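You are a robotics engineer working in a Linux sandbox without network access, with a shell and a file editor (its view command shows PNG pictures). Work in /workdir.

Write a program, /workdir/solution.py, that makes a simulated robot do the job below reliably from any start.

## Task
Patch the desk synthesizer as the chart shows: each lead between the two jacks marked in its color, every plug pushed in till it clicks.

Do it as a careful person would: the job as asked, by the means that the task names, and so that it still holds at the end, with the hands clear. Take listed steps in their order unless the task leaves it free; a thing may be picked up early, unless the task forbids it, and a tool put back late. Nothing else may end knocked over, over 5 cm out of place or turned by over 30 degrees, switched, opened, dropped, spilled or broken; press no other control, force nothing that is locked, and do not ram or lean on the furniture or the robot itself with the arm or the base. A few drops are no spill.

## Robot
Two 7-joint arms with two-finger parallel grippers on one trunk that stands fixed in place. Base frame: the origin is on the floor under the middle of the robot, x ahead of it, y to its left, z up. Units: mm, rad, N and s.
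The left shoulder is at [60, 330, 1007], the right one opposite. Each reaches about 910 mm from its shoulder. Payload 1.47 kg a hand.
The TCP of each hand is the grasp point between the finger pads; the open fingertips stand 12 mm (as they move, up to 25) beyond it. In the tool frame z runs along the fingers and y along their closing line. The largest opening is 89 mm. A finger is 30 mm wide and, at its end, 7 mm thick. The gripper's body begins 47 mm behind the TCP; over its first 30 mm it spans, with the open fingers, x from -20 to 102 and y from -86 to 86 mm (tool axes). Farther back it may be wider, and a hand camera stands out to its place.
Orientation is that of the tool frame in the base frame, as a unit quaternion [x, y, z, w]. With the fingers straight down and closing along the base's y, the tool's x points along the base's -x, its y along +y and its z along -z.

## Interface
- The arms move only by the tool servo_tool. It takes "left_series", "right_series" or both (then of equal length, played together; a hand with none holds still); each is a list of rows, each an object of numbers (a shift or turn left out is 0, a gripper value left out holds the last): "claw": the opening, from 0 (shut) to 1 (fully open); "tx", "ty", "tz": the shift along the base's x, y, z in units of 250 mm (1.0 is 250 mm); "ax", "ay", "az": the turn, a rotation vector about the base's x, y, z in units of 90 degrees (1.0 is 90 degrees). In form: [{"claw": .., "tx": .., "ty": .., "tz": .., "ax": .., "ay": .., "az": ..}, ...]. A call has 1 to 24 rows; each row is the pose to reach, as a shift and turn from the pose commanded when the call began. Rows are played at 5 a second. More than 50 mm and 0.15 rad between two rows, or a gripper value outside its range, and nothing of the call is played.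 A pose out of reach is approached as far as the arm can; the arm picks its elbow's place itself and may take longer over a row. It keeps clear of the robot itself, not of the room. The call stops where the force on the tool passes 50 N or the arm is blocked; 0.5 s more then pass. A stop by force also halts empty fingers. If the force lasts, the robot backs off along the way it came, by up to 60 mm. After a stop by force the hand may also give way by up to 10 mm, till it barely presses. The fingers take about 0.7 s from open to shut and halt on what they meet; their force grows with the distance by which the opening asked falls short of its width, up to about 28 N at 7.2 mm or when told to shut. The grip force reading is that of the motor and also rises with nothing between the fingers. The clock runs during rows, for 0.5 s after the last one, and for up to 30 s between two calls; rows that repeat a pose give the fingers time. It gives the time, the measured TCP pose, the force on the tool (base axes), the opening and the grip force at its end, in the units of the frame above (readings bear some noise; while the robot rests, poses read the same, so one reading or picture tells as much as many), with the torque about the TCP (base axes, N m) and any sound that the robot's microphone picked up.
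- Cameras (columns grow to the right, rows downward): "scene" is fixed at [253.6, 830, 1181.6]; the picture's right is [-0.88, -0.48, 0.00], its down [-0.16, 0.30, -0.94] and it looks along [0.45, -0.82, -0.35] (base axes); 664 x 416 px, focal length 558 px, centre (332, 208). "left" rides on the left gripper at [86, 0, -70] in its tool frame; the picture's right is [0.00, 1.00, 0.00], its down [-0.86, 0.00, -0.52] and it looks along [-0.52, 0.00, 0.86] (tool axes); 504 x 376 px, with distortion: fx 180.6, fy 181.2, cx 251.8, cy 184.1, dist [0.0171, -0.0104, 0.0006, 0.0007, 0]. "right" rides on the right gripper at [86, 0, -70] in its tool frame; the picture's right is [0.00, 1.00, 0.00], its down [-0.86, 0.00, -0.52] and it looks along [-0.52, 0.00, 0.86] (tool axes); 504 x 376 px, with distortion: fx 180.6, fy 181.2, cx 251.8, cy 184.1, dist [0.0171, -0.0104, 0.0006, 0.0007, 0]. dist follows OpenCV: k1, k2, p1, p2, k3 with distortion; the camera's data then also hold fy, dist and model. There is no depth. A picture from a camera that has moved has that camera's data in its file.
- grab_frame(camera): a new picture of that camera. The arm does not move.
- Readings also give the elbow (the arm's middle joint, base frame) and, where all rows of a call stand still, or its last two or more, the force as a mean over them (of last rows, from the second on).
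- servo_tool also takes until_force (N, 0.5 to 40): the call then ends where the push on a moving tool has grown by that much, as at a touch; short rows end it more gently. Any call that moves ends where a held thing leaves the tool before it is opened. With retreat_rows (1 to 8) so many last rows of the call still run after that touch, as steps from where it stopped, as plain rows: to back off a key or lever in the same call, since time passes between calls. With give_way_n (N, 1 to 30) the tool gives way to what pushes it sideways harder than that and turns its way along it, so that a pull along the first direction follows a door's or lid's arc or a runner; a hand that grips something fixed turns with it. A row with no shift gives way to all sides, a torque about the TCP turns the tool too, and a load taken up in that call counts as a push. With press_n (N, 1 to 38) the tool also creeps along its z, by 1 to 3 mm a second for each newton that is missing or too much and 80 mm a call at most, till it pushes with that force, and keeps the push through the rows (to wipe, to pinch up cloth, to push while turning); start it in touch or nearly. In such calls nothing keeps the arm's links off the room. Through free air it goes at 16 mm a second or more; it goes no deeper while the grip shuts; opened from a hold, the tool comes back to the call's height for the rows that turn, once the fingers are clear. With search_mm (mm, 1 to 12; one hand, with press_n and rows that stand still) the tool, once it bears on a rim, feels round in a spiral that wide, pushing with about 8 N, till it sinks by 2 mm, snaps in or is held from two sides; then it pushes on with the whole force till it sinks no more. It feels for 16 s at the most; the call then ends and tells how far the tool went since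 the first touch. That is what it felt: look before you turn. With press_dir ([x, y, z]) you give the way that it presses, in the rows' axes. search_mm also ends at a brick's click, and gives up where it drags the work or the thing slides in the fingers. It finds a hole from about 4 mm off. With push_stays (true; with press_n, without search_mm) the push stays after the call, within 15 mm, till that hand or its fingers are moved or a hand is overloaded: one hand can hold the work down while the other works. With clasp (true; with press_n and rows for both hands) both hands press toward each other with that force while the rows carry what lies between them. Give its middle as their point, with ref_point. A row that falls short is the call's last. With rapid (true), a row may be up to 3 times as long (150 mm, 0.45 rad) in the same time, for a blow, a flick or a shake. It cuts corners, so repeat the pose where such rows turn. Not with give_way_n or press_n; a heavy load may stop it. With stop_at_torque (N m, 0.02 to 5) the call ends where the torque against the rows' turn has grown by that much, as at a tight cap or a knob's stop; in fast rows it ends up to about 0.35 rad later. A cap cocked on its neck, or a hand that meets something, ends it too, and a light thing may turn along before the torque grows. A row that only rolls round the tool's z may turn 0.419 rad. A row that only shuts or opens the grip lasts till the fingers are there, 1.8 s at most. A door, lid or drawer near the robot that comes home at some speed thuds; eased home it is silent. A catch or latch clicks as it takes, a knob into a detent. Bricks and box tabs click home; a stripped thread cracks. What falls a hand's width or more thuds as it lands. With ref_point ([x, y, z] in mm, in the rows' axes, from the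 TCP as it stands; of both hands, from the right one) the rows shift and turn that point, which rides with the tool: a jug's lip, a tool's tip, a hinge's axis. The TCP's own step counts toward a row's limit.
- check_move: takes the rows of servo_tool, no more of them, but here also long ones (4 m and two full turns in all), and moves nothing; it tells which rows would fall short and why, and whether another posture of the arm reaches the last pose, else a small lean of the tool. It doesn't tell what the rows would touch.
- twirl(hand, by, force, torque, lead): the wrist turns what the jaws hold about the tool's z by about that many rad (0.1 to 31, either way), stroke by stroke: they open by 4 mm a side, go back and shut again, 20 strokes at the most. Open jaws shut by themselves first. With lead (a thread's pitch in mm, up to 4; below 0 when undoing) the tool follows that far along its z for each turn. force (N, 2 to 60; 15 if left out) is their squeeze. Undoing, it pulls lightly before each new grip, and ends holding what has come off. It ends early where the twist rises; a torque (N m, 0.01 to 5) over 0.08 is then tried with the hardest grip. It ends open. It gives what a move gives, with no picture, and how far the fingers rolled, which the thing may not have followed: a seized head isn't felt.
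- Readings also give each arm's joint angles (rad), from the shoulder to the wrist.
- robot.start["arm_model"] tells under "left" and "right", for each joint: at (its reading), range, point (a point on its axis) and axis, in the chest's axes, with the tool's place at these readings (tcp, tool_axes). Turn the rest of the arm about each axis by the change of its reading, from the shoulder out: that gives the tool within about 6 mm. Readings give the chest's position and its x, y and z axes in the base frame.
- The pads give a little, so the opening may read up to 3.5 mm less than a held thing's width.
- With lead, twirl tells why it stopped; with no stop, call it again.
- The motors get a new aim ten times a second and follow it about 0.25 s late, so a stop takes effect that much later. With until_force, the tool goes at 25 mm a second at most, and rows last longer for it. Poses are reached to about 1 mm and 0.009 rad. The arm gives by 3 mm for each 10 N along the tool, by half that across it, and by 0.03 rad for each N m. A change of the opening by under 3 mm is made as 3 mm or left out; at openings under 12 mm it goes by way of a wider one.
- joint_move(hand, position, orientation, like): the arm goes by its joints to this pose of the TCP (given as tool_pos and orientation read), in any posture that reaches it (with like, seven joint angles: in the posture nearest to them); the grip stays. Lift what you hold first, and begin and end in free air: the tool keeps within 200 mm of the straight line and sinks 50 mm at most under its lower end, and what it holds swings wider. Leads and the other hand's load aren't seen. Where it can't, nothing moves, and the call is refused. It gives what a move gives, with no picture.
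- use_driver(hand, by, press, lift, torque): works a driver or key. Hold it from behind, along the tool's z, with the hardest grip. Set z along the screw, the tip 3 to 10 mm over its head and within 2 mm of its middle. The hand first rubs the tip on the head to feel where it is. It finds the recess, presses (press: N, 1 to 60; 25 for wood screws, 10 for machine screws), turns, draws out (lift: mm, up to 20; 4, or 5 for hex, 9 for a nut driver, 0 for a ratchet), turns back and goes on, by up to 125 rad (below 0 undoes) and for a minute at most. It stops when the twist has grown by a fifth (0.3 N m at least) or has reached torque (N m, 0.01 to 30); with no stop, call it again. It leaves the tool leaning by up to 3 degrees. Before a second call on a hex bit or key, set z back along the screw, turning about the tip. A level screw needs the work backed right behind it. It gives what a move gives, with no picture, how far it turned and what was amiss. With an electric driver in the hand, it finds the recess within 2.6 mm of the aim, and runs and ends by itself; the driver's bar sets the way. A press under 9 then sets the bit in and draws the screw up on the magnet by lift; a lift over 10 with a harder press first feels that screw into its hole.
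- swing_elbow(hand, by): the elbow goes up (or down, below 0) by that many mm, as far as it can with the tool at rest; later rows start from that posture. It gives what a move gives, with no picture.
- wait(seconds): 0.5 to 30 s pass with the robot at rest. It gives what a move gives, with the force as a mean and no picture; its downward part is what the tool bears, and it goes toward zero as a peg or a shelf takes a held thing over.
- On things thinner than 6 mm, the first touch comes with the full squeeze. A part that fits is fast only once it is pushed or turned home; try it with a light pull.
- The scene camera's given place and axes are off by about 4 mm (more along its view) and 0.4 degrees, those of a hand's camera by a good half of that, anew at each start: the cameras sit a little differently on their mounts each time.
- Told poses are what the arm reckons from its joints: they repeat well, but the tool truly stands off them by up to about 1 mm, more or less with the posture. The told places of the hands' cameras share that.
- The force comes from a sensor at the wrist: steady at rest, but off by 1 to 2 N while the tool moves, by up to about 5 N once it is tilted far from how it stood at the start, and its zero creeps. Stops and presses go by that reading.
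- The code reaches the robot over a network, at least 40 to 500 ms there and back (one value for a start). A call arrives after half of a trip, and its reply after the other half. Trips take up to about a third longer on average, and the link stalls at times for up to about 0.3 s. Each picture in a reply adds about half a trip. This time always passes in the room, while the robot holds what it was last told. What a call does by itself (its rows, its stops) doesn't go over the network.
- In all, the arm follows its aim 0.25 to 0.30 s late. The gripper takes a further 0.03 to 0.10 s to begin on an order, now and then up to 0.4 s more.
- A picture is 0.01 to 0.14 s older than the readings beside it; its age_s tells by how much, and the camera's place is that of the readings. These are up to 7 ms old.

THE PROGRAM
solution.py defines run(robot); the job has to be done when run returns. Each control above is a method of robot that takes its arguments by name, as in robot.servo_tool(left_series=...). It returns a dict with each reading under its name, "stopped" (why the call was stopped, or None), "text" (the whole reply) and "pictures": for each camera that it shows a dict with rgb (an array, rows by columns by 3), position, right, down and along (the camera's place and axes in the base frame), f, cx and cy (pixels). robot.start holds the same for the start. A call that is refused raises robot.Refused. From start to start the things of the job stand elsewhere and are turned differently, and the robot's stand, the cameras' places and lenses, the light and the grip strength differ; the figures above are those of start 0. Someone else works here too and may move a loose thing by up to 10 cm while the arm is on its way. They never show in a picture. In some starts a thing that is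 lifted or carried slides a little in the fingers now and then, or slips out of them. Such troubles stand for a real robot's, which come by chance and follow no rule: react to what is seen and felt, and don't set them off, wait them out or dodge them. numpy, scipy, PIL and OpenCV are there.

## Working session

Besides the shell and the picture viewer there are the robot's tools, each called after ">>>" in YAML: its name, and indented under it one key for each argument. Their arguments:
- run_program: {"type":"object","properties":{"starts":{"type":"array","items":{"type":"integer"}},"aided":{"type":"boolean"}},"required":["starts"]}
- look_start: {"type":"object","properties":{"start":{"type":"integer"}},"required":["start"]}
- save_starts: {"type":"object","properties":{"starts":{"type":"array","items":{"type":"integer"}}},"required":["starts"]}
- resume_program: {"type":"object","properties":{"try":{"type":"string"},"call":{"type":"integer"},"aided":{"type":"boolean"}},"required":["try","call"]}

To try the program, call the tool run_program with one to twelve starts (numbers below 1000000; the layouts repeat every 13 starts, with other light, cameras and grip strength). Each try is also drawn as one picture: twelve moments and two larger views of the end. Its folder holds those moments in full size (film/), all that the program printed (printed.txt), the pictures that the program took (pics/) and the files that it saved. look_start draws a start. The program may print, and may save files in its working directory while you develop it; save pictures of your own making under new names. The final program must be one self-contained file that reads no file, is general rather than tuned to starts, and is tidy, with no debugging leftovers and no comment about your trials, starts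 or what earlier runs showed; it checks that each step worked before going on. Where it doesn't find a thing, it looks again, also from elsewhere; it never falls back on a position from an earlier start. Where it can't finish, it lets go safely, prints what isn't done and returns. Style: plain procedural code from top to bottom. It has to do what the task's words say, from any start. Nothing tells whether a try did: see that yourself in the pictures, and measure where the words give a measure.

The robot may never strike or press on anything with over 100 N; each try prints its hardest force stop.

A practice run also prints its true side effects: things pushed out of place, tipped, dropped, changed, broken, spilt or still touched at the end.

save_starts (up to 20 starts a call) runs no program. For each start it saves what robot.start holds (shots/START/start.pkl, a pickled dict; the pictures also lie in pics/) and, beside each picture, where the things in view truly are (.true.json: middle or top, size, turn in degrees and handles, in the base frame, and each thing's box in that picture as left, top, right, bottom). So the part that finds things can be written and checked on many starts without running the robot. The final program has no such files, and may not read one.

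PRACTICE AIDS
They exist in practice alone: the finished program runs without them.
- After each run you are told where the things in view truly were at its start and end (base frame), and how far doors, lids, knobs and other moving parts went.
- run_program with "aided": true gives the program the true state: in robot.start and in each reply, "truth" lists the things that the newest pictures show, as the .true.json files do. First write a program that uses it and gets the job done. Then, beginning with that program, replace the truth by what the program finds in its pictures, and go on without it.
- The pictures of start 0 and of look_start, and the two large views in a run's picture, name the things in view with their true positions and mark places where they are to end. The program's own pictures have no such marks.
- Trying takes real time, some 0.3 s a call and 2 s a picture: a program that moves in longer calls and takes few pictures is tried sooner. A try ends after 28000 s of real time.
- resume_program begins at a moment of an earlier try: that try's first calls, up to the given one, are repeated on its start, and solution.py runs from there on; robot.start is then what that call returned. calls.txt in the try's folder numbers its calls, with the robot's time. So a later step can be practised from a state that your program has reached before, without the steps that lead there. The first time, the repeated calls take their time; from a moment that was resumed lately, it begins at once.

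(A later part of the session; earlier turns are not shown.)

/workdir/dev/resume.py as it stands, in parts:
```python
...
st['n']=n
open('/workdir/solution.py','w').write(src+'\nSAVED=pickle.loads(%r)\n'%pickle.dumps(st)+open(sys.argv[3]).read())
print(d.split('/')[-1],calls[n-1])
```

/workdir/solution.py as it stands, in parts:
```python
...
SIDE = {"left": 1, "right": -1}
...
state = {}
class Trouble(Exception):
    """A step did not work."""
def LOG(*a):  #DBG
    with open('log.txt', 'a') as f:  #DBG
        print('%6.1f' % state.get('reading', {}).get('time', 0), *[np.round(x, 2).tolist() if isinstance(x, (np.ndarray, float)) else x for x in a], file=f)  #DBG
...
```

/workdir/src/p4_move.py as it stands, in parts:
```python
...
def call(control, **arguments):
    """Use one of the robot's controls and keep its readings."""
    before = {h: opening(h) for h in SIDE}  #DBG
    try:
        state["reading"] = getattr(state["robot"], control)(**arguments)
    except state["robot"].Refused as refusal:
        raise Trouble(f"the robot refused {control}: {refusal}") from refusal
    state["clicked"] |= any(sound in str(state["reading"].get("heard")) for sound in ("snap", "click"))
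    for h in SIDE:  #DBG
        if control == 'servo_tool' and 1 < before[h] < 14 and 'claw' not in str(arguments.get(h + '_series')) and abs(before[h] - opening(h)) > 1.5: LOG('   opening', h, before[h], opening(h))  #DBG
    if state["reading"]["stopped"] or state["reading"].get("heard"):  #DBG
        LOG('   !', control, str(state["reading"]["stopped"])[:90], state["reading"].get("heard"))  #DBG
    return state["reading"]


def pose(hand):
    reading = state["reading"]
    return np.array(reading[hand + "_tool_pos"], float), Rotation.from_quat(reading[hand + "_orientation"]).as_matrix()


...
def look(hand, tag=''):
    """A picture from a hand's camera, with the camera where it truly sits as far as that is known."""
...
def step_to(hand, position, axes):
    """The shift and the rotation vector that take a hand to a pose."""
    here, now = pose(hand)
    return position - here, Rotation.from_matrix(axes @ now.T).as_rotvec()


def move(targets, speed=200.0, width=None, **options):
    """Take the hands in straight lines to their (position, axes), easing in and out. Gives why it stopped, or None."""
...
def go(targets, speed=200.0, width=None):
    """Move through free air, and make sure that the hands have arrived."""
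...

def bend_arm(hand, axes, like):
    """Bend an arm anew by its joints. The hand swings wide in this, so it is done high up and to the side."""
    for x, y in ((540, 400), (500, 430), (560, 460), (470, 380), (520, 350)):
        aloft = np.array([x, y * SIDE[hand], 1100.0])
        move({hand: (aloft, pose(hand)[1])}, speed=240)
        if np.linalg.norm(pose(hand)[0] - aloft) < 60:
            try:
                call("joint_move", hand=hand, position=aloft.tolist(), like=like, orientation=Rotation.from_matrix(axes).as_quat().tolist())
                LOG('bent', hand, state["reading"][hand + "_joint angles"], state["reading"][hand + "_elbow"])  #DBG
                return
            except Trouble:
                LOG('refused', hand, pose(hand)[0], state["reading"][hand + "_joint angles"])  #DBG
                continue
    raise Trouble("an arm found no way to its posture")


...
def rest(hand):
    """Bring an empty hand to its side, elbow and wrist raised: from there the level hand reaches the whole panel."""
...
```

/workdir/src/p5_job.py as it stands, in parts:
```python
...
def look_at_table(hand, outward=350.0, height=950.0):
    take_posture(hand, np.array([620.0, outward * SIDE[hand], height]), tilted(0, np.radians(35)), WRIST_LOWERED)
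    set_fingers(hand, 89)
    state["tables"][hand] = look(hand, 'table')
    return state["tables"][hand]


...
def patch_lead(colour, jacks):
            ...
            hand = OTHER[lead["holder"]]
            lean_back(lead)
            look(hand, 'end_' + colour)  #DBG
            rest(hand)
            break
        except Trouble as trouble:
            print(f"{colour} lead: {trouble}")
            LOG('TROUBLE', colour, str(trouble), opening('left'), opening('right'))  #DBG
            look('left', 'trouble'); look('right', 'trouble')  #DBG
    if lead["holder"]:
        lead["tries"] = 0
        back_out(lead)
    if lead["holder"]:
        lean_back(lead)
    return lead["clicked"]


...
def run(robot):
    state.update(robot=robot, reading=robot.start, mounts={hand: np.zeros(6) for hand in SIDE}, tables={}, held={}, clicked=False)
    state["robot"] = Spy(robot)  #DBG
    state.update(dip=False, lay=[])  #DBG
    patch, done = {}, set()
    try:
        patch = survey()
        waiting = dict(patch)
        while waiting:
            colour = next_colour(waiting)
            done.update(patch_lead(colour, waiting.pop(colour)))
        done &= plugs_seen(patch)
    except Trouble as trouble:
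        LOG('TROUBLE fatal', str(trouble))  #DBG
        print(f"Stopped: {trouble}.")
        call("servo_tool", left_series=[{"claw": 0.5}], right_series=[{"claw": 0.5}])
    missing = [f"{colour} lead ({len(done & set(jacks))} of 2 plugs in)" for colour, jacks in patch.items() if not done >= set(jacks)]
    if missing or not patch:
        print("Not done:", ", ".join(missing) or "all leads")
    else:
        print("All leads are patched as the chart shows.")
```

```bash
cd /workdir && sed -n '/^def take_posture/,$p' src_v3/p4_move.py; cat src/p1_cam.py src/p2_panel.py src/p3_plug.py
```

```text
def take_posture(hand, position, axes, like):
    """Bring an empty hand to a pose, with its wrist bent the way it is in the posture like."""
    joints = state["reading"][hand + "_joint angles"]
    if joints[5] * like[5] < 0 or abs(joints[4]) > 1.4 or np.linalg.norm(step_to(hand, position, axes)[1]) > 2.2:
        call("joint_move", hand=hand, position=position.tolist(), like=like, orientation=Rotation.from_matrix(axes).as_quat().tolist())
    else:
        go({hand: (position, axes)}, speed=240)
    LOG('posture', hand, state["reading"][hand + "_joint angles"], state["reading"][hand + "_elbow"])  #DBG


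def rest(hand):
    """Bring an empty hand to its side, elbow and wrist raised: from there the level hand reaches the whole panel."""
    take_posture(hand, *rest_pose(hand), WRIST_RAISED)
    if state["reading"][hand + "_elbow"][2] < 1200:
        call("swing_elbow", hand=hand, by=150)
        LOG('elbow', hand, state["reading"][hand + "_joint angles"], state["reading"][hand + "_elbow"])  #DBG


# ---------------------------------------------------------------- pictures

def remounted(view, error):
    """The view with its camera shifted and turned by a mounting error (six numbers, camera axes)."""
    return dict(view, position=view["position"] + error[:3] @ view["axes"], axes=turn(error[3:]) @ view["axes"])


def project(view, points):
    seen = (points - view["position"]) @ view["axes"].T
    depth = np.maximum(seen[..., 2], 1e-3)
    x, y = seen[..., 0] / depth, seen[..., 1] / depth
    k1, k2, p1, p2, _ = view["dist"]
    r2 = np.minimum(x * x + y * y, 3.6)
    radial = 1 + k1 * r2 + k2 * r2 * r2
    column = view["cx"] + view["f"] * (x * radial + 2 * p1 * x * y + p2 * (r2 + 2 * x * x))
    row = view["cy"] + view["fy"] * (y * radial + 2 * p2 * x * y + p1 * (r2 + 2 * y * y))
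    return np.stack([column, row], -1)


def rays(view, pixels):
    lens = np.array([[view["f"], 0, view["cx"]], [0, view["fy"], view["cy"]], [0, 0, 1]])
    flat = cv2.undistortPoints(pixels.reshape(-1, 1, 2).astype(float), lens, np.array(view["dist"], float))[:, 0]
    return unit(np.column_stack([flat, np.ones(len(flat))]) @ view["axes"])


def sample(image, view, points):
    """The image's values where the points show in the view, and 0 outside it."""
    pixels = np.clip(project(view, points), -9, 9999).astype(np.float32).reshape(-1, 2)
    padded = np.resize(pixels, (len(pixels) // 1024 + 1, 1024, 2))
    values = cv2.remap(image, padded, None, cv2.INTER_LINEAR)
    return values.reshape(-1, *image.shape[2:])[:len(pixels)].reshape(*points.shape[:-1], *image.shape[2:])


def hsv(view):
    return cv2.split(cv2.cvtColor(view["rgb"].astype(np.float32) / 255, cv2.COLOR_RGB2HSV))


def ramp(value, start, end):
    return np.clip((value - start) / (end - start), 0, 1)


def warmth(view):
    return np.log((view["rgb"][..., 0] + np.float32(10)) / (view["rgb"][..., 2] + np.float32(10)))


def sharpened(view):
    """The view with thin lines set off more strongly from their ground, so that far cables keep their colour."""
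    ground = cv2.medianBlur(view["rgb"], 9).astype(np.float32)
    return dict(view, rgb=np.clip(ground + 1.8 * (cv2.GaussianBlur(view["rgb"].astype(np.float32), (0, 0), 0.5) - ground), 0, 255))


def colour_map(view, colour):
    """For each pixel, from 0 to 1, how well it matches a lead's colour."""
    hue, saturation, value = hsv(view)
    middle, width = HUES[colour]
    off = abs((hue - middle + 180) % 360 - 180)
    match = ramp(off, width + 2, width - 2) * ramp(value, 0.08, 0.16)
    if colour == "yellow":
        return match * ramp(hue, 35, 43) * ramp(saturation, 0.18, 0.28)
    if colour != "orange":
        palest = 0.42 if colour == "red" else 0.22
        return match * ramp(saturation, palest, palest + 0.18)
    # Orange shares its hue with wood, but is brighter or more saturated than the wood around it.
    wood = match * (saturation > 0.28) * (saturation < 0.64) + np.float32(1e-6)

    def around(image):
        return (cv2.blur(image * wood, (71, 71)) + 0.05 * np.mean(image * wood)) / (cv2.blur(wood, (71, 71)) + 0.05 * wood.mean())

    red, green, _ = cv2.split(view["rgb"].astype(np.float32) + 5)
    brighter = np.log(np.maximum(red / around(red), green / around(green)))
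    excess = 0.9 * ramp(brighter, 0.1, 0.3) + np.clip(saturation - around(saturation) - 0.07, 0, 1) / 0.15
    glare = (value > 0.98) & (saturation < 0.62) & (abs(hue - 42) < 8)
    return np.maximum(match, glare) * np.clip(excess + np.minimum(brighter, 0), 0, 1) * ramp(saturation, 0.26, 0.36)


def lead_map(view):
    """For each pixel, from 0 to 1, whether something thin in any lead's colour stands out from its ground."""
    logs = np.log(view["rgb"] + np.float32(10)) - np.log(cv2.medianBlur(view["rgb"], 31) + np.float32(10))
    return ramp(np.max([colour_map(view, colour) for colour in HUES], 0), 0.5, 0.9) * ramp(abs(logs).max(2), 0.2, 0.35)


# ---------------------------------------------------------------- the panel and the chart

def design_score(view, middles, axes, knob_height):
    """How well the panel's design, with its blue and grey stripes and dark knobs, shows at each of the middles."""
    logs = cv2.GaussianBlur(np.log(view["rgb"].astype(np.float32) + 10), (0, 0), 1.0)
    blueness, lightness = logs[..., 2] - logs[..., 0], logs.mean(2)

    def at(image, points):
        return sample(image, view, middles[:, None] + points @ axes)

    borders = grid(MODULES[:4] + 34, [-68, -30, 10, 45], [0])
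    steps = (at(blueness, borders + [7, 0, 0]) - at(blueness, borders - [7, 0, 0])) * np.repeat([1, -1, 1, -1], 4)
    dark = np.minimum(at(lightness, KNOBS + [22, 0, 0]), at(lightness, KNOBS - [22, 0, 0])) - at(lightness, KNOBS + [0, 0, knob_height])
    return np.clip(steps / 0.2, -1, 1).mean(1) + np.clip(dark / 0.7, -0.3, 1).mean(1)


def search_design(view, middles, axes_at, knob_height):
    """The middle and azimuth at which the design shows best, or None."""
    best, best_score = None, 1.2
    for azimuth in np.radians(np.arange(-40, 41, 4)):
        scores = design_score(view, middles, axes_at(azimuth), knob_height)
        if scores.max() > best_score:
            best, best_score = np.append(middles[scores.argmax()], azimuth), scores.max()
    LOG('design', best, float(best_score))  #DBG
    return best


def hole_map(view, panel, step=0.5):
    """The panel seen from straight above, with high values at small dark spots; also its points."""
    across, back = np.arange(-190, 190, step), np.arange(-105, 105, step)
    points = on_panel(panel, grid(across, back, [0])).reshape(len(across), len(back), 3)
    light = np.log(sample(view["rgb"].astype(np.float32).mean(2), view, points) + 15)
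    light = cv2.GaussianBlur(light, (0, 0), 0.7 / step)
    ring = [np.roll(light, np.round(3.3 / step * heading(angle)[:2]).astype(int), (0, 1)) for angle in np.arange(12) * np.pi / 6]
    return np.min(ring, 0) - light, light, points


def find_holes(view, panel, least_depth=0.15):
    """The places, at the panel's height, of the small dark spots in a view: jacks, screws and some strays."""
    depth, light, points = hole_map(view, panel)
    peaks = (depth == cv2.dilate(depth, np.ones((9, 9)))) & (depth > least_depth)
    holes = []
    for i, j in np.argwhere(peaks[5:-5, 5:-5]):
        window = np.s_[i:i + 11, j:j + 11]
        level = np.exp(light[i + 5, j + 5]) * (0.3 + 0.7 * np.exp(depth[i + 5, j + 5]))
        weight = np.clip(level - np.exp(light[window]), 0, None) * (np.hypot(*np.ogrid[-5:6, -5:6]) < 4.5)
        holes.append(np.tensordot(weight, points[window], 2) / weight.sum())
    return np.array(holes).reshape(-1, 3)


def match_marks(view, panel, reach):
    """The jacks and screws that show within reach of where they are expected: their numbers and pixels."""
    holes = find_holes(view, panel)
    if not len(holes):
        return np.zeros(0, int), np.zeros((0, 2))
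    flat = (holes - panel[:3]) @ board_axes(panel[3])[:2].T
    best, best_votes = None, -1
    for spin, scale in itertools.product(np.linspace(-1, 1, 9) * reach / 200, 1 + np.linspace(-1, 1, 5) * reach / 300):
        gaps = flat - scale * (MARKS @ turn(spin * UP))[:, None, :2]
        for shift in gaps[np.linalg.norm(gaps, axis=2) < reach]:
            misses = np.linalg.norm(gaps - shift, axis=2)
            votes = np.clip(1 - (misses.min(1) / 2.5) ** 2, 0, 1).sum()
            if votes > best_votes:
                best, best_votes = misses, votes
    if best is None:
        return np.zeros(0, int), np.zeros((0, 2))
    numbers = np.flatnonzero(best.min(1) < 2.5)
    return numbers, project(view, holes[best.argmin(1)[numbers]])


def fit_panel(views, panel, reach, play):
    """Fit the panel's place and both cameras' mounting errors to the marks in the views.

    play scales how far the cameras may sit from where the views have them.
    Gives the panel, the errors by hand and the count of marks that agree."""
    matches = [match_marks(view, panel, reach) for view in views]
    spread = play * np.array([2, 2, 4, 0.005, 0.005, 0.005] * 2)

    def misses(x):
        errors = {"left": x[4:10], "right": x[10:]}
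        return np.vstack([project(remounted(view, errors[view["hand"]]), on_panel(x[:4], MARKS[numbers])) - pixels
                          for view, (numbers, pixels) in zip(views, matches)])

    def residuals(x):
        return np.r_[misses(x).ravel() / 0.5, x[4:] / spread, (x[:4] - panel) / [20, 20, 5 * play ** 2, 0.1]]

    x = least_squares(residuals, np.r_[panel, np.zeros(12)], loss="soft_l1", x_scale=np.r_[1, 1, 1, 0.01, spread]).x
    LOG('panel', x[:3], np.degrees(x[3]), x[4:7], np.degrees(x[7:10]), x[10:13], np.degrees(x[13:]), [len(n) for n, _ in matches], float(np.median(np.linalg.norm(misses(x), axis=1))) if len(misses(x)) else 0)  #DBG
    return x[:4], {"left": x[4:10], "right": x[10:]}, int(np.sum(np.linalg.norm(misses(x), axis=1) < 1.5))


def search_panel(view):
    middles = grid(np.arange(560, 880, 5), np.arange(-260, 261, 5), [TABLE_HEIGHT + PANEL_RISE])
    return search_design(view, middles, board_axes, 10)


def read_chart(view, table):
    """The two jacks marked in each colour, and the chart's place; None where it can't be read."""
    middles = grid(np.arange(800, 1150, 7), np.arange(-300, 301, 6), [table + CHART_RISE])
    found = search_design(view, middles, lambda azimuth: CHART_SCALE * board_axes(azimuth, np.pi / 2 - CHART_LEAN), 0)
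    if found is None:
        return None
    maps = np.dstack([dot_map(view, colour) for colour in HUES])
    disc = np.array([4 * heading(angle) for angle in np.arange(6) * np.pi / 3] + [np.zeros(3)])
    best, best_score = None, -1
    for change in grid(np.arange(-12, 13, 4), np.arange(-6, 7, 3), np.arange(-9, 10, 3), np.radians([-4, -2, 0, 2, 4])):
        chart = np.append(found + change, CHART_LEAN)
        marks = sample(maps, view, on_chart(chart, JACKS[:, None] + disc)).mean(1)
        score = np.sort(marks, 0)[-2:].sum()
        if score > best_score:
            best, best_score = (chart, marks), score
    chart, marks = best
    order = np.argsort(-marks, 0)
    ranked = np.take_along_axis(marks, order, 0)
    LOG('chart', chart, ranked[:3])  #DBG
    if np.any(ranked[1] < ranked[2] + 0.25) or len(set(order[:2].ravel())) < 2 * len(HUES):
        return None
    return {colour: sorted(order[:2, k], key=lambda jack: JACKS[jack, 0]) for k, colour in enumerate(HUES)}, chart


def dot_map(view, colour):
    """For each pixel, how well it matches a colour as printed on the chart."""
    hue, saturation, _ = hsv(view)
    gaps = np.array([abs((hue - middle + 180) % 360 - 180) for middle in (358, 24, 49, 125, 217, 275)])
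    return (gaps.argmin(0) == list(HUES).index(colour)) * ramp(saturation, 0.22, 0.42)


# ---------------------------------------------------------------- plugs

def plug_scores(views, maps, middles, axis):
    """How well a plug with this axis shows at each of the middles: body and cable coloured, flanks and front not."""
    body = [(s, t) for s in (-12, -5, 1, 7) for t in (-3.5, 0, 3.5)]
    flanks = [(s, t) for s in (-12, -3, 7) for t in (-9.5, 9.5)]
    front, neck, tail = [(19, -3), (19, 3), (25, 0)], [(-25, -7), (-25, 7)], [(-22, 0), (-28, 0), (-34, 0)]
    parts = ((body, 0.8), (flanks, -0.6), (front, -0.4), (neck, -0.25), (tail, 0.2))
    spots = np.vstack([part for part, _ in parts])
    weights = np.concatenate([np.full(len(part), weight / len(part)) for part, weight in parts])
    scores = []
    for view, image in zip(views, maps):
        sideways = unit(np.cross(axis, middles - view["position"]))
        scores.append(sample(image, view, middles[:, None] + spots[:, :1] * axis + spots[:, 1:] * sideways[:, None]) @ weights)
    return (np.mean(scores, 0) + np.min(scores, 0)) / 2


def find_plugs(views, colour, middles, axes):
    """The plugs of a colour that show in all views at one of the middles, best first, each as (middle, axis, score)."""
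    maps = [colour_map(view, colour) for view in views]
    for view, image in zip(views, maps):
        middles = middles[sample(cv2.blur(image, (4, 4)), view, middles) > 0.55]
    if not len(middles):
        return []
    middles = middles[::1 + len(middles) // 6000]
    scores = np.array([plug_scores(views, maps, middles, axis) for axis in axes])
    plugs = []
    while len(plugs) < 2 and scores.max() > 0.45:
        i, j = np.unravel_index(scores.argmax(), scores.shape)
        plugs.append((middles[j], axes[i], scores[i, j]))
        scores[:, np.linalg.norm(middles - middles[j], axis=1) < 22] = 0
    return plugs


def rod_cover(view, directions, middle, axis, start, end, radius, softness):
    """How far, from 0 to 1, each ray of a camera is covered by a rod along the axis."""
    offset = view["position"] - middle
    cosine = directions @ axis
    sine = np.sqrt(np.maximum(1 - cosine ** 2, 1e-4))
    miss = abs(np.cross(directions, axis) @ offset) / sine
    nearest = (offset @ axis - cosine * (directions @ offset)) / sine ** 2
    bulge = np.sqrt(np.maximum(radius ** 2 - miss ** 2, 0.25)) * abs(cosine)
    edges = np.array([radius - miss, (nearest - start) * sine + bulge, (end - nearest) * sine + bulge])
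    return np.prod(0.5 + 0.5 * np.tanh(edges / softness), 0)


def pixels_around(view, points, margin):
    """The picture's pixels that lie within a margin of the points' outline."""
    mask = np.zeros(view["rgb"].shape[:2], np.uint8)
    outline = cv2.convexHull(np.clip(project(view, points), -999, 999).round().astype(np.int32))
    cv2.fillConvexPoly(mask, outline, 1)
    cv2.polylines(mask, [outline], True, 1, 2 * int(margin))
    return np.argwhere(mask)[:, ::-1]


def fit_plug(views, colour, middle, axis):
    """Fit a plug's outline to the views. Gives its middle, its axis and the misfit."""
    patches = []
    for view in views:
        pixel_size = np.linalg.norm(middle - view["position"]) / view["f"]
        pixels = pixels_around(view, middle + np.outer([-18, 12], axis), 12 / pixel_size)
        if len(pixels):
            seen, rgb = colour_map(view, colour)[pixels[:, 1], pixels[:, 0]], view["rgb"][pixels[:, 1], pixels[:, 0]]
            # A pixel that is burnt out to white may show the plug or not.
            trust = 1 - (1 - seen) * ramp(np.median(rgb, 1), 232, 246)
            patches.append((view, rays(view, pixels), seen, trust, pixel_size))

    def pose(x):
        return middle + x[:3], unit(axis + x[3:6] / 30)

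    def residuals(x):
        errors = []
        for view, directions, seen, trust, pixel_size in patches:
            rods = ((BODY_BACK - x[6], BODY_FRONT + x[6], BODY_RADIUS + x[6]), (SLEEVE_END, 0, 3.4 + x[6]), (-45, 0, 2 + x[6]))
            cover = np.max([rod_cover(view, directions, *pose(x), *rod, pixel_size) for rod in rods], 0)
            errors.append((cover - seen) * trust * pixel_size)
        return np.concatenate(errors + [x * 0.05])

    x = least_squares(residuals, np.zeros(7), loss="soft_l1", f_scale=0.3, max_nfev=30).x
    # Colour that is missing inside the outline counts in full; colour around it may be a cable behind the plug.
    errors = residuals(x)[:-7]
    return *pose(x), np.sum(errors ** 2 * np.where(errors > 0, 1, 0.3)) / (312 * len(patches))


LEVEL_AXES = np.array([heading(angle) for angle in np.radians(np.arange(0, 360, 10))])
HANGING_AXES = unit(grid(np.arange(-0.75, 0.8, 0.25), np.arange(-0.75, 0.8, 0.25), [-1]))


def on_open_table(view, points):
    """Which of the points are neither under nor behind the synthesizer or the chart in a view."""
    panel, chart = state["panel"], state["chart"]
    sight = view["position"] - points
    hidden = np.zeros(len(points), bool)
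    for height in np.linspace(0, PANEL_RISE - BODY_RADIUS + 2, 4):
        passing = (points + sight * height / sight[:, 2:] - panel[:3]) @ board_axes(panel[3]).T
        hidden |= np.all(abs(passing[:, :2]) < [190, 88], 1)
    board = board_axes(chart[3], np.pi / 2 - chart[4])
    start, way = (points - chart[:3]) @ board.T, sight @ board.T
    crossing = start[:, 0] - way[:, 0] * start[:, 2] / way[:, 2]
    return ~hidden & ((start[:, 2] > 0) | (abs(crossing) > 215))


def lying_plugs(view, colour):
    """The plugs of a colour that lie on the table in a view, best first, each as (middle, axis, score)."""
    middles = grid(np.arange(470, 1000, 2), np.arange(-720, 721, 2), [table_height() + BODY_RADIUS])
    plugs = find_plugs([view], colour, middles[on_open_table(view, middles)], LEVEL_AXES)
    LOG('lying', colour, [(m.round(1).tolist(), round(float(e), 2)) for m, a, e in plugs])  #DBG
    return [plug for plug in plugs if plug[2] > max(0.6, plugs[0][2] - 0.25)]


def hanging_plug(views, colour, near, span):
    """The lowest plug of a colour that hangs free within span of a place, as (middle, axis, misfit), or None."""
    middles = near + grid(*[np.arange(-reach, reach + 1, 3) for reach in span])
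    plugs = [fit_plug(views, colour, middle, axis) for middle, axis, _ in find_plugs(views, colour, middles, HANGING_AXES)]
    LOG('hanging', colour, *[x for plug in plugs for x in plug])  #DBG
    plugs = [plug for plug in plugs if plug[2] < 0.2 and plug[0][2] > state["panel"][2] + 45]
    return min(plugs, key=lambda plug: 30 * (plug[0][2] > min(other[0][2] for other in plugs) + 15) + 400 * plug[2], default=None)


# ---------------------------------------------------------------- cables

def cable_holds(views, colour, spots):
    """Those of the spots at which a lead's cable shows in all views, its directions there and how good each is to pinch.

    The directions are level and point away from the shoulder."""
    owns = [colour_map(sharpened(view), colour) for view in views]
    for view, own in zip(views, owns):
        spots = spots[sample(own, view, spots) > 0.4]
    spots = spots[::1 + len(spots) // 3000]

    def strip(images, directions, lengths, widths):
        offsets = grid(lengths, widths)
        points = spots[:, None] + offsets[:, :1] * directions[:, None] + offsets[:, 1:] * np.cross(UP, directions)[:, None]
        return np.array([sample(image, view, points) for image, view in zip(images, views)])

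    axes = np.array([heading(angle) for angle in np.radians(np.arange(-90, 90, 5))])
    along, footprint = np.arange(-16, 17, 4), np.arange(-8, 28, 2)
    lines = np.array([(strip(owns, axis, along, [-1, 0, 1]).mean(2) - strip(owns, axis, along, [-4.5, 4.5]).mean(2)).min(0)
                      for axis in axes[:, None]])
    directions = axes[lines.argmax(0)]
    directions *= np.sign(np.sum(directions * (spots - shoulder(views[0]["hand"])), 1))[:, None]

    # The fingertips must come down neither on another lead nor on this one's other end.
    beside = strip([lead_map(view) for view in views], directions, footprint, [-14, -12, -10, -8, -6.5, 6.5, 8, 10, 12, 14])
    crowded = ramp(beside.min(0).sum(1), 1, 8)

    # The table's edge draws a line too, but the ground on its two sides differs.
    grounds = [warmth(view) for view in views]
    step = abs(np.mean(strip(grounds, directions, along, [8, 11, 14]) - strip(grounds, directions, along, [-8, -11, -14]), (0, 2)))
    return spots, directions, lines.max(0) - 1.2 * crowded - 0.6 * ramp(step, 0.2, 0.45)


def along_cable(spots, ends):
    """For each spot of a cable, how far it is along the cable to the nearest of the ends, and the first step on that way."""
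    points = np.vstack([spots, ends])
    gaps = cdist(points, points)
    costs = np.where(gaps < 45, gaps + 0.2 + 1.5 * np.maximum(gaps - 14, 0), 0)
    lengths, previous, _ = dijkstra(costs, indices=range(len(spots), len(points)), min_only=True, return_predecessors=True)
    return lengths[:len(spots)], points[np.maximum(previous[:len(spots)], 0)] - spots
```

```bash
cd /workdir && cat dev/kin.py dev/sum.py dev/build.sh; ls runs | tail; ls runs/*035* | head; grep -h "posture\|bent\|refused" runs/*035*/*28*/log.txt | head -60
```

```text
import numpy as np, pickle
from scipy.spatial.transform import Rotation as Rot
from scipy.optimize import least_squares
M=pickle.load(open('/workdir/shots/0/start.pkl','rb'))['arm_model']
CH=np.array([0,0,1007.])
def fk(h,q,pts=False):
    m=M[h]; R=np.eye(3); t=np.zeros(3); P=[]
    for a,p,d in zip(m['axis'],m['point'],np.asarray(q)-m['at']):
        P.append(R@p+t+CH)
        r=Rot.from_rotvec(np.array(a)/np.linalg.norm(a)*d).as_matrix(); t=t+R@(p-r@p); R=R@r
    out=(R@m['tcp']+t+CH,R@np.array(m['tool_axes']).T)
    return out+(np.array(P),) if pts else out
def ik(h,p,R,q0,w=2.0):
    lo,hi=np.array(M[h]['range']).T; q0=np.clip(q0,lo+0.03,hi-0.03)
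    def f(q):
        a,b=fk(h,q); return np.r_[a-p,300*Rot.from_matrix(b@R.T).as_rotvec(),w*(q-q0)]
    s=least_squares(f,q0,bounds=(lo+0.02,hi-0.02)); return s.x,np.linalg.norm(s.fun[:6])
import sys,glob,re
for d in sorted(glob.glob('/workdir/runs/'+sys.argv[1]+'_start*'),key=lambda d:int(d.split('start')[1])):
    L=open(d+'/log.txt').read().split('\n'); n=int(d.split('start')[1])
    P=[re.search(r'panel \[([^]]*)\] ([-0-9.]+)',l).groups() for l in L if re.search(r'^ *[0-9.]+ panel \[',l)]
    f=lambda p:[float(x) for x in p[0].split(',')][:2]+[float(p[1])]
    a=f(P[4]); b=f(P[-1])
    legs=[re.findall(r'(\d+)\.',l.split('legs')[1]) for l in L if ' legs [' in l and ',' in l]
    print(n,'L%d'%(n%13),'moved',[round(y-x,1) for x,y in zip(a,b)],'legs',' '.join('/'.join(x) for x in legs),'| search',sum(' search ' in l for l in L),'shoulder',sum(' shoulder ' in l for l in L),'bent',sum(' bent ' in l for l in L))
    for l in L:
        if re.search('TROUBLE|short|pop|thud|HOOK|refused|blocked|  opening',l): print('    ',re.sub(r'(\.\d)\d+',r'\1',l.replace('array',''))[:150])
cd /workdir; cat src/p*.py > solution.py; python -c "import ast;ast.parse(open('solution.py').read())"
036_start41
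036_start42
036_start43
036_start44
036_start45
036_start46
036_start47
036_start48
036_start49
036_start50
runs/035_start28:
001_l_table.pkl
002_r_table.pkl
003_l_panel.pkl
004_l_front.pkl
005_l_front.pkl
006_l_front.pkl
007_l_sv.pkl
008_l_sv.pkl
009_l_sv.pklgrep: runs/*035*/*28*/log.txt: No such file or directory
```

```bash
cd /workdir && grep -h "posture\|bent\|refused\|elbow" runs/035_start29/log.txt | head -50; grep -n joint_move runs/035_start28/calls.txt | head -40; ls runs/035_start28 | grep -v pkl; head -30 runs/036_start39/log.txt
```

```text
   3.6 posture by joints left [-0.045, 0.03, 0.014, 2.334, 0.084, 0.169, -0.108] [121.0, 332.2, 1297.9]
   7.4 posture by joints left [0.01, 0.391, -0.45, 2.536, -1.04, -1.408, 0.302] [216.1, 351.3, 1259.9]
  11.0 posture by joints right [0.194, 0.031, -0.222, 2.332, 0.147, 0.169, -0.161] [121.0, -330.0, 1297.9]
  15.0 posture by joints right [-0.01, 0.391, -0.431, 2.534, -1.044, -1.405, 0.302] [214.9, -354.1, 1260.1]
  27.4 posture left [0.024, 0.382, -0.463, 2.543, -1.035, -1.4, 0.3] [214.0, 350.2, 1261.0]
  42.7 posture left [-0.126, 0.37, -0.314, 2.539, -1.056, -1.37, 0.272] [209.1, 365.2, 1262.1]
  58.5 posture right [-0.192, 0.365, -0.244, 2.541, -1.066, -1.347, 0.262] [207.1, -371.8, 1263.0]
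  63.8 posture by joints left [-0.089, 0.031, 0.059, 2.33, 0.099, 0.175, -0.122] [122.1, 331.8, 1298.0]
  94.4 posture right [-0.194, 0.365, -0.246, 2.541, -1.066, -1.349, 0.262] [206.9, -372.0, 1262.8]
 206.1 posture right [0.028, 0.394, -0.469, 2.538, -1.037, -1.414, 0.314] [216.0, -349.1, 1259.7]
 209.3 posture by joints right [0.051, 0.028, -0.079, 2.334, 0.105, 0.169, -0.122] [120.9, -331.1, 1298.0]
 241.0 posture by joints left [0.005, 0.391, -0.445, 2.532, -1.042, -1.408, 0.302] [216.1, 352.1, 1259.9]
 280.2 posture left [-0.021, 0.386, -0.419, 2.536, -1.044, -1.396, 0.302] [214.0, 355.0, 1260.1]
 282.8 posture right [-0.271, 0.03, 0.239, 2.334, 0.094, 0.169, -0.122] [121.0, -333.9, 1297.9]
 307.9 posture left [-0.019, 0.386, -0.419, 2.538, -1.042, -1.396, 0.293] [214.1, 354.0, 1259.9]
 431.1 posture left [-0.229, 0.354, -0.206, 2.55, -1.063, -1.33, 0.253] [202.7, 374.1, 1264.0]
 434.2 posture by joints left [-0.126, 0.03, 0.098, 2.33, 0.101, 0.175, -0.126] [121.1, 333.0, 1298.0]
 461.4 posture by joints right [-0.012, 0.387, -0.428, 2.538, -1.042, -1.403, 0.295] [215.3, -354.1, 1260.1]
 582.1 posture right [0.305, 0.482, -0.759, 2.517, -0.995, -1.525, 0.398] [231.9, -313.8, 1249.1]
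 585.4 posture by joints right [-0.051, 0.03, 0.021, 2.335, 0.084, 0.166, -0.11] [120.8, -332.1, 1298.1]
 589.2 posture right [-0.222, 0.089, -0.019, 2.222, 0.532, 0.276, -0.714] [136.0, -348.0, 1294.0]
 593.5 posture right [-0.012, -0.056, 0.223, 2.169, -0.251, 0.436, 0.414] [94.9, -319.1, 1302.0]
 619.8 posture by joints left [-0.003, 0.391, -0.44, 2.531, -1.049, -1.405, 0.302] [216.0, 353.1, 1260.1]
 763.0 posture left [0.258, 0.473, -0.712, 2.513, -1.005, -1.517, 0.384] [232.0, 320.0, 1249.9]
 765.0 posture right [-0.459, 0.035, 0.426, 2.334, 0.058, 0.164, -0.091] [121.9, -335.9, 1298.1]
 789.9 posture left [0.258, 0.473, -0.712, 2.513, -1.004, -1.517, 0.382] [232.0, 320.0, 1249.9]
 904.2 posture left [0.237, 0.457, -0.693, 2.519, -1.016, -1.496, 0.372] [229.0, 324.1, 1251.9]
 907.5 posture by joints left [-0.059, 0.028, 0.031, 2.337, 0.11, 0.164, -0.127] [121.1, 331.9, 1297.9]
 941.3 posture by joints right [-0.003, 0.389, -0.438, 2.534, -1.045, -1.403, 0.305] [215.0, -353.0, 1259.9]
 980.7 posture right [0.054, 0.405, -0.499, 2.527, -1.04, -1.426, 0.323] [219.0, -346.8, 1258.0]
 983.9 posture left [-0.836, 0.044, 0.798, 2.334, -0.031, 0.166, -0.016] [121.0, 342.0, 1298.1]
1008.9 posture right [0.054, 0.405, -0.497, 2.529, -1.038, -1.426, 0.323] [218.8, -347.1, 1257.8]
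1125.3 posture right [0.229, 0.45, -0.682, 2.517, -1.021, -1.487, 0.372] [227.0, -325.2, 1253.1]
1128.5 posture by joints left [-0.002, 0.387, -0.442, 2.534, -1.047, -1.401, 0.307] [214.1, 353.0, 1260.1]
1129.7 posture right [0.223, 0.461, -0.675, 2.517, -1.012, -1.501, 0.368] [230.0, -325.0, 1250.9]
1139.6 posture left [-0.058, 0.382, -0.38, 2.539, -1.045, -1.388, 0.29] [213.0, 357.8, 1261.0]
1151.0 posture right [0.195, 0.436, -0.642, 2.525, -1.014, -1.471, 0.356] [224.9, -330.0, 1254.8]
1:1 3.7 s joint_move
4:4 7.5 s joint_move
5:5 11.3 s joint_move
8:8 15.2 s joint_move
28:28 49.5 s joint_move
40:40 68.4 s joint_move
185:185 284.6 s joint_move
207:207 316.6 s joint_move
230:230 362.8 s joint_move
332:332 515.6 s joint_move
350:350 546.1 s joint_move
431:431 664.0 s joint_move
449:449 692.1 s joint_move
530:530 812.8 s joint_move
677:677 1031.3 s joint_move
699:699 1062.2 s joint_move
830:830 1266.3 s joint_move
calls.txt
film
film.png
log.txt
pics
printed.txt
solution.py
   7.6 bent left [-0.209, -0.401, 0.033, 2.302, 0.182, 0.648, -0.286] [-5.1, 315.1, 1297.2]
   9.8 posture left [-0.18, 0.03, 0.15, 2.334, 0.108, 0.168, -0.134] [121.2, 333.0, 1298.0]
  10.8 look 1 left table
  15.9 bent left [0.969, -1.096, -1.134, 2.56, 0.6, 0.157, -1.587] [-43.1, 563.0, 1161.1]
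  18.7 posture left [1.375, -1.466, -1.412, 2.77, 0.525, -0.426, -1.866] [54.1, 625.0, 1045.9]
  21.1 elbow left [1.536, -0.805, -1.946, 2.651, -1.066, -0.681, -0.248] [101.2, 556.0, 1196.0]
  28.8 bent right [-0.197, -0.4, 0.019, 2.299, 0.182, 0.649, -0.286] [-3.9, -315.9, 1297.0]
  31.0 posture right [-0.162, 0.03, 0.133, 2.335, 0.077, 0.164, -0.103] [121.0, -332.9, 1297.8]
  32.0 look 2 right table
  37.4 bent right [0.965, -1.089, -1.131, 2.559, 0.621, 0.166, -1.606] [-43.1, -561.9, 1162.1]
  39.4 posture right [1.379, -1.473, -1.433, 2.777, 0.471, -0.436, -1.834] [56.1, -625.1, 1043.1]
  41.8 elbow right [1.522, -0.834, -1.929, 2.667, -1.028, -0.667, -0.3] [98.1, -560.9, 1190.0]
  44.8 look 3 left panel
  44.8 design [710.0, -50.0, 796.7, -0.14] 1.93
  48.2 short [(array([  6.56878604, -22.51117751, -11.4       ]), array([-0.00629154, -0.00863434,  0.00526881]))] [[3.06, -1.599, -1.625, 1.902, 0.384, -1.396, -1.607]]
  49.3 short [(array([  6.36878604, -22.01117751, -11.1       ]), array([-0.00487417, -0.00721746,  0.00339909]))] [[3.06, -1.635, -1.597, 1.897, 0.365, -1.407, -1.644]]
  49.3 TROUBLE fatal a hand could not get to its place
```

```bash
cd /workdir && python - <<'EOF'
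import re
p='src/p4_move.py'; s=open(p).read()
a=s.index('def bend_arm'); b=s.index('def rest(hand)')
s=s[:a]+'''def bend_arm(hand, position, axes, like):
    """Take a hand to a pose by its joints. It swings wide in this, so it first goes up and away from the panel."""
    for x, y, z in ((570, 350, 1000), (620, 400, 960), (520, 420, 1050)):
        move({hand: (np.array([x, y * SIDE[hand], z], float), pose(hand)[1])}, speed=240)
        try:
            call("joint_move", hand=hand, position=position.tolist(), like=like, orientation=Rotation.from_matrix(axes).as_quat().tolist())
            LOG('bent', hand, state["reading"][hand + "_joint angles"], state["reading"][hand + "_elbow"])  #DBG
            return
        except Trouble:
            LOG('refused', hand, pose(hand)[0], state["reading"][hand + "_joint angles"])  #DBG
            continue
    raise Trouble("an arm found no way to its posture")


def take_posture(hand, position, axes, like):
    """Bring an empty hand to a pose, with its arm bent the way it is in the posture like."""
    joints = np.array(state["reading"][hand + "_joint angles"])
    if joints[5] * like[5] < 0 or abs(joints[[0, 2, 4]]).max() > 1.4 or np.linalg.norm(step_to(hand, position, axes)[1]) > 2.2:
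        bend_arm(hand, position, axes, like)
    else:
        go({hand: (position, axes)}, speed=240)
    LOG('posture', hand, state["reading"][hand + "_joint angles"], state["reading"][hand + "_elbow"])  #DBG


'''+s[b:]
open(p,'w').write(s)
p='src/p5_job.py'; s=open(p).read()
s=s.replace('''            look('left', 'trouble'); look('right', 'trouble')  #DBG
''','''            look('left', 'trouble'); look('right', 'trouble')  #DBG
            state['nt'] = state.get('nt', 0) + 1  #DBG
            if state['nt'] > 9: raise  #DBG
''')
open(p,'w').write(s)
EOF
sh dev/build.sh
# short variant: survey only, plus posture switches
python - <<'EOF'
s=open('/workdir/solution.py').read()
s=s.replace('''        waiting = dict(patch)
''','''        for h in SIDE:
            look_at_table(h); rest(h); look_at_table(h,470,950); rest(h); look_at_table(h,220,1030); rest(h); look_at_table(h,380,1000); rest(h)
        return
        waiting = dict(patch)
''')
open('/workdir/solution.py','w').write(s)
EOF
```

```text
(no output)
```

>>> run_program:
  starts: [39,41,28]
  aided: true

```text
start 39: the program ran to its end; ended at 163 s after 93 calls; force stops 0; side effects: none; picture: runs/037_start39/film.png
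truly, at the start (base frame, mm): red patch lead middle [698.0, 274.0, 743.0]; red plug middle [804.0, 278.0, 746.0], turned -99.0 degrees; red plug middle [798.0, 239.0, 746.0], turned -99.0 degrees; blue patch lead middle [739.0, -393.0, 743.0]; blue plug middle [815.0, -315.0, 746.0], turned -70.0 degrees; blue plug middle [829.0, -352.0, 746.0], turned -70.0 degrees; green patch lead middle [617.0, 174.0, 743.0]; green plug middle [713.0, 221.0, 746.0], turned -75.0 degrees; green plug middle [723.0, 182.0, 746.0], turned -75.0 degrees; yellow patch lead middle [617.0, -297.0, 743.0]; yellow plug middle [723.0, -280.0, 746.0], turned -91.0 degrees; yellow plug middle [722.0, -320.0, 746.0], turned -91.0 degrees; orange patch lead middle [613.0, 339.0, 743.0]; orange plug middle [705.0, 393.0, 746.0], turned -70.0 degrees; orange plug middle [719.0, 355.0, 746.0], turned -70.0 degrees; purple patch lead middle [570.0, -378.0, 743.0]
truly, at the end (base frame, mm): red patch lead middle [698.0, 274.0, 743.0]; red plug middle [804.0, 278.0, 746.0], turned -99.0 degrees; red plug middle [798.0, 239.0, 746.0], turned -99.0 degrees; blue patch lead middle [739.0, -393.0, 743.0]; blue plug middle [815.0, -315.0, 746.0], turned -70.0 degrees; blue plug middle [829.0, -352.0, 746.0], turned -70.0 degrees; green patch lead middle [617.0, 174.0, 743.0]; green plug middle [713.0, 221.0, 746.0], turned -75.0 degrees; green plug middle [723.0, 182.0, 746.0], turned -75.0 degrees; yellow patch lead middle [617.0, -297.0, 743.0]; yellow plug middle [723.0, -280.0, 746.0], turned -91.0 degrees; yellow plug middle [722.0, -320.0, 746.0], turned -91.0 degrees; orange patch lead middle [613.0, 339.0, 743.0]; orange plug middle [705.0, 393.0, 746.0], turned -70.0 degrees; orange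 plug middle [719.0, 355.0, 746.0], turned -70.0 degrees; purple patch lead middle [570.0, -378.0, 743.0]

start 41: the program ran to its end; ended at 161 s after 92 calls; force stops 0; side effects: none; picture: runs/037_start41/film.png
truly, at the start (base frame, mm): red patch lead middle [617.0, 180.0, 744.0]; red plug middle [705.0, 243.0, 746.0], turned -63.0 degrees; red plug middle [720.0, 201.0, 746.0], turned -67.0 degrees; blue patch lead middle [739.0, -426.0, 743.0]; blue plug middle [846.0, -426.0, 746.0], turned -101.0 degrees; blue plug middle [839.0, -466.0, 746.0], turned -101.0 degrees; green patch lead middle [659.0, 189.0, 744.0]; green plug middle [760.0, 149.0, 746.0], turned -121.0 degrees; green plug middle [736.0, 119.0, 746.0], turned -123.0 degrees; yellow patch lead middle [644.0, -345.0, 743.0]; yellow plug middle [754.0, -335.0, 746.0], turned -94.0 degrees; yellow plug middle [743.0, -375.0, 746.0], turned -95.0 degrees; orange patch lead middle [503.0, 379.0, 742.0]; orange plug middle [607.0, 355.0, 746.0], turned -114.0 degrees; orange plug middle [591.0, 318.0, 746.0], turned -114.0 degrees; purple patch lead middle [558.0, -411.0, 743.0]
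truly, at the end (base frame, mm): red patch lead middle [617.0, 180.0, 744.0]; red plug middle [705.0, 243.0, 746.0], turned -63.0 degrees; red plug middle [720.0, 201.0, 746.0], turned -67.0 degrees; blue patch lead middle [739.0, -426.0, 743.0]; blue plug middle [846.0, -426.0, 746.0], turned -101.0 degrees; blue plug middle [839.0, -466.0, 746.0], turned -101.0 degrees; green patch lead middle [659.0, 189.0, 744.0]; green plug middle [760.0, 149.0, 746.0], turned -121.0 degrees; green plug middle [736.0, 119.0, 746.0], turned -123.0 degrees; yellow patch lead middle [644.0, -345.0, 743.0]; yellow plug middle [754.0, -335.0, 746.0], turned -94.0 degrees; yellow plug middle [743.0, -375.0, 746.0], turned -95.0 degrees; orange patch lead middle [503.0, 379.0, 742.0]; orange plug middle [607.0, 355.0, 746.0], turned -114.0 degrees; orange plug middle [591.0, 318.0, 746.0], turned -114.0 degrees; purple patch lead middle [558.0, -411.0, 743.0]

start 28: the program ran to its end; ended at 164 s after 92 calls; force stops 0; side effects: none; picture: runs/037_start28/film.png
truly, at the start (base frame, mm): red patch lead middle [617.0, 180.0, 744.0]; red plug middle [705.0, 243.0, 746.0], turned -63.0 degrees; red plug middle [720.0, 201.0, 746.0], turned -67.0 degrees; blue patch lead middle [739.0, -426.0, 743.0]; blue plug middle [846.0, -426.0, 746.0], turned -101.0 degrees; blue plug middle [839.0, -466.0, 746.0], turned -101.0 degrees; green patch lead middle [659.0, 189.0, 744.0]; green plug middle [760.0, 149.0, 746.0], turned -121.0 degrees; green plug middle [736.0, 119.0, 746.0], turned -123.0 degrees; yellow patch lead middle [644.0, -345.0, 743.0]; yellow plug middle [754.0, -335.0, 746.0], turned -94.0 degrees; yellow plug middle [743.0, -375.0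, 746.0], turned -95.0 degrees; orange patch lead middle [503.0, 379.0, 742.0]; orange plug middle [607.0, 355.0, 746.0], turned -114.0 degrees; orange plug middle [591.0, 318.0, 746.0], turned -114.0 degrees; purple patch lead middle [558.0, -411.0, 743.0]
truly, at the end (base frame, mm): red patch lead middle [617.0, 180.0, 744.0]; red plug middle [705.0, 243.0, 746.0], turned -63.0 degrees; red plug middle [720.0, 201.0, 746.0], turned -67.0 degrees; blue patch lead middle [739.0, -426.0, 743.0]; blue plug middle [846.0, -426.0, 746.0], turned -101.0 degrees; blue plug middle [839.0, -466.0, 746.0], turned -101.0 degrees; green patch lead middle [659.0, 189.0, 744.0]; green plug middle [760.0, 149.0, 746.0], turned -121.0 degrees; green plug middle [736.0, 119.0, 746.0], turned -123.0 degrees; yellow patch lead middle [644.0, -345.0, 743.0]; yellow plug middle [754.0, -335.0, 746.0], turned -94.0 degrees; yellow plug middle [743.0, -375.0, 746.0], turned -95.0 degrees; orange patch lead middle [503.0, 379.0, 742.0]; orange plug middle [607.0, 355.0, 746.0], turned -114.0 degrees; orange plug middle [591.0, 318.0, 746.0], turned -114.0 degrees; purple patch lead middle [558.0, -411.0, 743.0]
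```

```bash
cd /workdir; grep -h "posture\|bent\|refused\|elbow\|short\|TROUBLE\| ! " runs/037_start28/log.txt | head -70; grep -c "refused\|short\|TROUBLE" runs/037_start*/log.txt
```

```text
   7.5 bent left [0.229, 0.03, -0.257, 2.33, 0.124, 0.178, -0.14] [120.9, 330.0, 1297.9]
   7.5 posture left [0.229, 0.03, -0.257, 2.33, 0.124, 0.178, -0.14] [120.9, 330.0, 1297.9]
  13.3 bent left [0.003, 0.387, -0.445, 2.534, -1.044, -1.4, 0.305] [215.0, 352.1, 1260.0]
  13.3 posture left [0.003, 0.387, -0.445, 2.534, -1.044, -1.4, 0.305] [215.0, 352.1, 1260.0]
  21.2 bent right [0.197, 0.028, -0.225, 2.337, 0.124, 0.166, -0.141] [121.0, -330.1, 1298.0]
  21.2 posture right [0.197, 0.028, -0.225, 2.337, 0.124, 0.166, -0.141] [121.0, -330.1, 1298.0]
  26.8 bent right [-0.016, 0.382, -0.424, 2.539, -1.042, -1.393, 0.297] [213.0, -354.0, 1261.0]
  26.8 posture right [-0.016, 0.382, -0.424, 2.539, -1.042, -1.393, 0.297] [213.0, -354.0, 1261.0]
  40.6 posture left [0.044, 0.396, -0.483, 2.536, -1.031, -1.419, 0.309] [217.1, 347.9, 1258.9]
  66.8 bent left [-0.553, 0.349, 0.124, 2.562, -1.087, -1.244, 0.185] [191.1, 402.7, 1263.9]
  66.8 posture left [-0.553, 0.349, 0.124, 2.562, -1.087, -1.244, 0.185] [191.1, 402.7, 1263.9]
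  81.1 posture right [-0.115, 0.368, -0.318, 2.545, -1.044, -1.365, 0.271] [209.0, -364.1, 1262.2]
  86.8 bent left [-0.007, 0.028, -0.021, 2.337, 0.108, 0.166, -0.131] [120.9, 332.1, 1297.9]
  86.8 posture left [-0.007, 0.028, -0.021, 2.337, 0.108, 0.166, -0.131] [120.9, 332.1, 1297.9]
  92.7 bent left [-0.007, 0.393, -0.436, 2.534, -1.044, -1.407, 0.298] [216.0, 352.9, 1259.0]
  92.7 posture left [-0.007, 0.393, -0.436, 2.534, -1.044, -1.407, 0.298] [216.0, 352.9, 1259.0]
  97.2 bent left [-0.515, 0.089, 0.281, 2.236, 0.473, 0.25, -0.672] [133.0, 355.0, 1294.0]
  97.2 posture left [-0.515, 0.089, 0.281, 2.236, 0.473, 0.25, -0.672] [133.0, 355.0, 1294.0]
 103.6 bent left [0.0, 0.389, -0.438, 2.538, -1.037, -1.405, 0.298] [214.9, 352.0, 1260.0]
 103.6 posture left [0.0, 0.389, -0.438, 2.538, -1.037, -1.405, 0.298] [214.9, 352.0, 1260.0]
 107.9 bent left [0.298, -0.052, -0.086, 2.162, -0.293, 0.447, 0.436] [96.0, 323.1, 1302.0]
 107.9 posture left [0.298, -0.052, -0.086, 2.162, -0.293, 0.447, 0.436] [96.0, 323.1, 1302.0]
 113.8 bent left [-0.003, 0.389, -0.436, 2.539, -1.038, -1.405, 0.298] [214.9, 353.0, 1260.0]
 113.8 posture left [-0.003, 0.389, -0.436, 2.539, -1.038, -1.405, 0.298] [214.9, 353.0, 1260.0]
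 118.5 bent left [-0.161, -0.047, 0.07, 2.255, 0.178, 0.33, -0.239] [99.0, 333.1, 1302.0]
 118.5 posture left [-0.161, -0.047, 0.07, 2.255, 0.178, 0.33, -0.239] [99.0, 333.1, 1302.0]
 123.9 bent left [0.0, 0.391, -0.44, 2.534, -1.04, -1.407, 0.302] [215.9, 351.9, 1259.9]
 123.9 posture left [0.0, 0.391, -0.44, 2.534, -1.04, -1.407, 0.302] [215.9, 351.9, 1259.9]
 127.8 bent right [0.079, 0.03, -0.106, 2.332, 0.108, 0.173, -0.126] [121.0, -331.0, 1298.1]
 127.8 posture right [0.079, 0.03, -0.106, 2.332, 0.108, 0.173, -0.126] [121.0, -331.0, 1298.1]
 133.3 bent right [-0.002, 0.389, -0.44, 2.536, -1.044, -1.401, 0.304] [214.9, -353.0, 1260.0]
 133.3 posture right [-0.002, 0.389, -0.44, 2.536, -1.044, -1.401, 0.304] [214.9, -353.0, 1260.0]
 138.1 bent right [-0.459, 0.087, 0.222, 2.231, 0.48, 0.26, -0.675] [134.1, -354.1, 1293.8]
 138.1 posture right [-0.459, 0.087, 0.222, 2.231, 0.48, 0.26, -0.675] [134.1, -354.1, 1293.8]
 144.0 bent right [0.002, 0.389, -0.443, 2.538, -1.044, -1.401, 0.304] [215.0, -351.9, 1260.0]
 144.0 posture right [0.002, 0.389, -0.443, 2.538, -1.044, -1.401, 0.304] [215.0, -351.9, 1260.0]
 148.3 bent right [0.15, -0.054, 0.063, 2.168, -0.283, 0.44, 0.435] [95.0, -321.1, 1301.9]
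 148.3 posture right [0.15, -0.054, 0.063, 2.168, -0.283, 0.44, 0.435] [95.0, -321.1, 1301.9]
 154.2 bent right [-0.002, 0.391, -0.438, 2.538, -1.038, -1.408, 0.298] [216.0, -353.2, 1260.0]
 154.2 posture right [-0.002, 0.391, -0.438, 2.538, -1.038, -1.408, 0.298] [216.0, -353.2, 1260.0]
 158.4 bent right [0.04, -0.049, -0.129, 2.26, 0.141, 0.323, -0.211] [97.9, -335.1, 1301.9]
 158.4 posture right [0.04, -0.049, -0.129, 2.26, 0.141, 0.323, -0.211] [97.9, -335.1, 1301.9]
 163.7 bent right [-0.012, 0.387, -0.428, 2.538, -1.038, -1.401, 0.295] [215.0, -354.0, 1259.8]
 163.7 posture right [-0.012, 0.387, -0.428, 2.538, -1.038, -1.401, 0.295] [215.0, -354.0, 1259.8]
runs/037_start28/log.txt:0
runs/037_start39/log.txt:1
runs/037_start41/log.txt:0
```

```bash
cd /workdir && grep -B3 -A3 "refused\|short\|TROUBLE" runs/037_start39/log.txt; grep -h "panel \[" runs/037_start28/log.txt; sh dev/build.sh; grep -n "return$" solution.py | head
```

```text
 133.9 bent right [-0.415, 0.089, 0.178, 2.231, 0.501, 0.26, -0.689] [134.9, -353.1, 1294.1]
 133.9 posture right [-0.415, 0.089, 0.178, 2.231, 0.501, 0.26, -0.689] [134.9, -353.1, 1294.1]
 135.0 look 22 right table
 137.3 refused right [569.1, -349.4, 999.8] [-0.34, -0.232, 0.307, 2.438, 0.251, 0.323, -0.23]
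 142.0 bent right [-0.002, 0.387, -0.44, 2.538, -1.044, -1.401, 0.302] [215.1, -352.9, 1260.0]
 142.0 posture right [-0.002, 0.387, -0.44, 2.538, -1.044, -1.401, 0.302] [215.1, -352.9, 1260.0]
 146.5 bent right [0.223, -0.056, -0.01, 2.166, -0.295, 0.445, 0.44] [94.8, -322.1, 1302.0]
  40.6 panel [689.25, -111.63, 795.63] -1.51 [-0.0, -0.06, -0.66] [0.03, 0.02, -0.01] [0.0, 0.0, 0.0] [0.0, 0.0, 0.0] [20] 0.06
  40.6 panel [689.44, -111.75, 795.56] -1.48 [-0.0, -0.06, -0.7] [-0.0, 0.01, -0.0] [0.0, 0.0, 0.0] [0.0, 0.0, 0.0] [22] 0.07
  40.6 panel [689.83, -111.68, 795.66] -1.5 [0.0, -0.05, -0.66] [-0.02, 0.01, -0.0] [0.0, 0.0, 0.0] [0.0, 0.0, 0.0] [24] 0.08
  40.6 panel [689.79, -112.27, 795.2] -1.63 [0.06, -0.14, -0.13] [-0.01, -0.07, -0.11] [0.0, 0.0, 0.0] [0.0, 0.0, 0.0] [20, 22, 24] 0.1
  81.1 panel [687.34, -112.68, 796.76] -1.63 [0.64, -0.12, -2.58] [0.07, -0.1, -0.04] [2.86, 0.49, -1.43] [-0.19, 0.12, 0.15] [8, 14, 13, 21, 10, 9, 13, 13, 21, 9] 0.21
559:            return
592:            return
1111:        return
```

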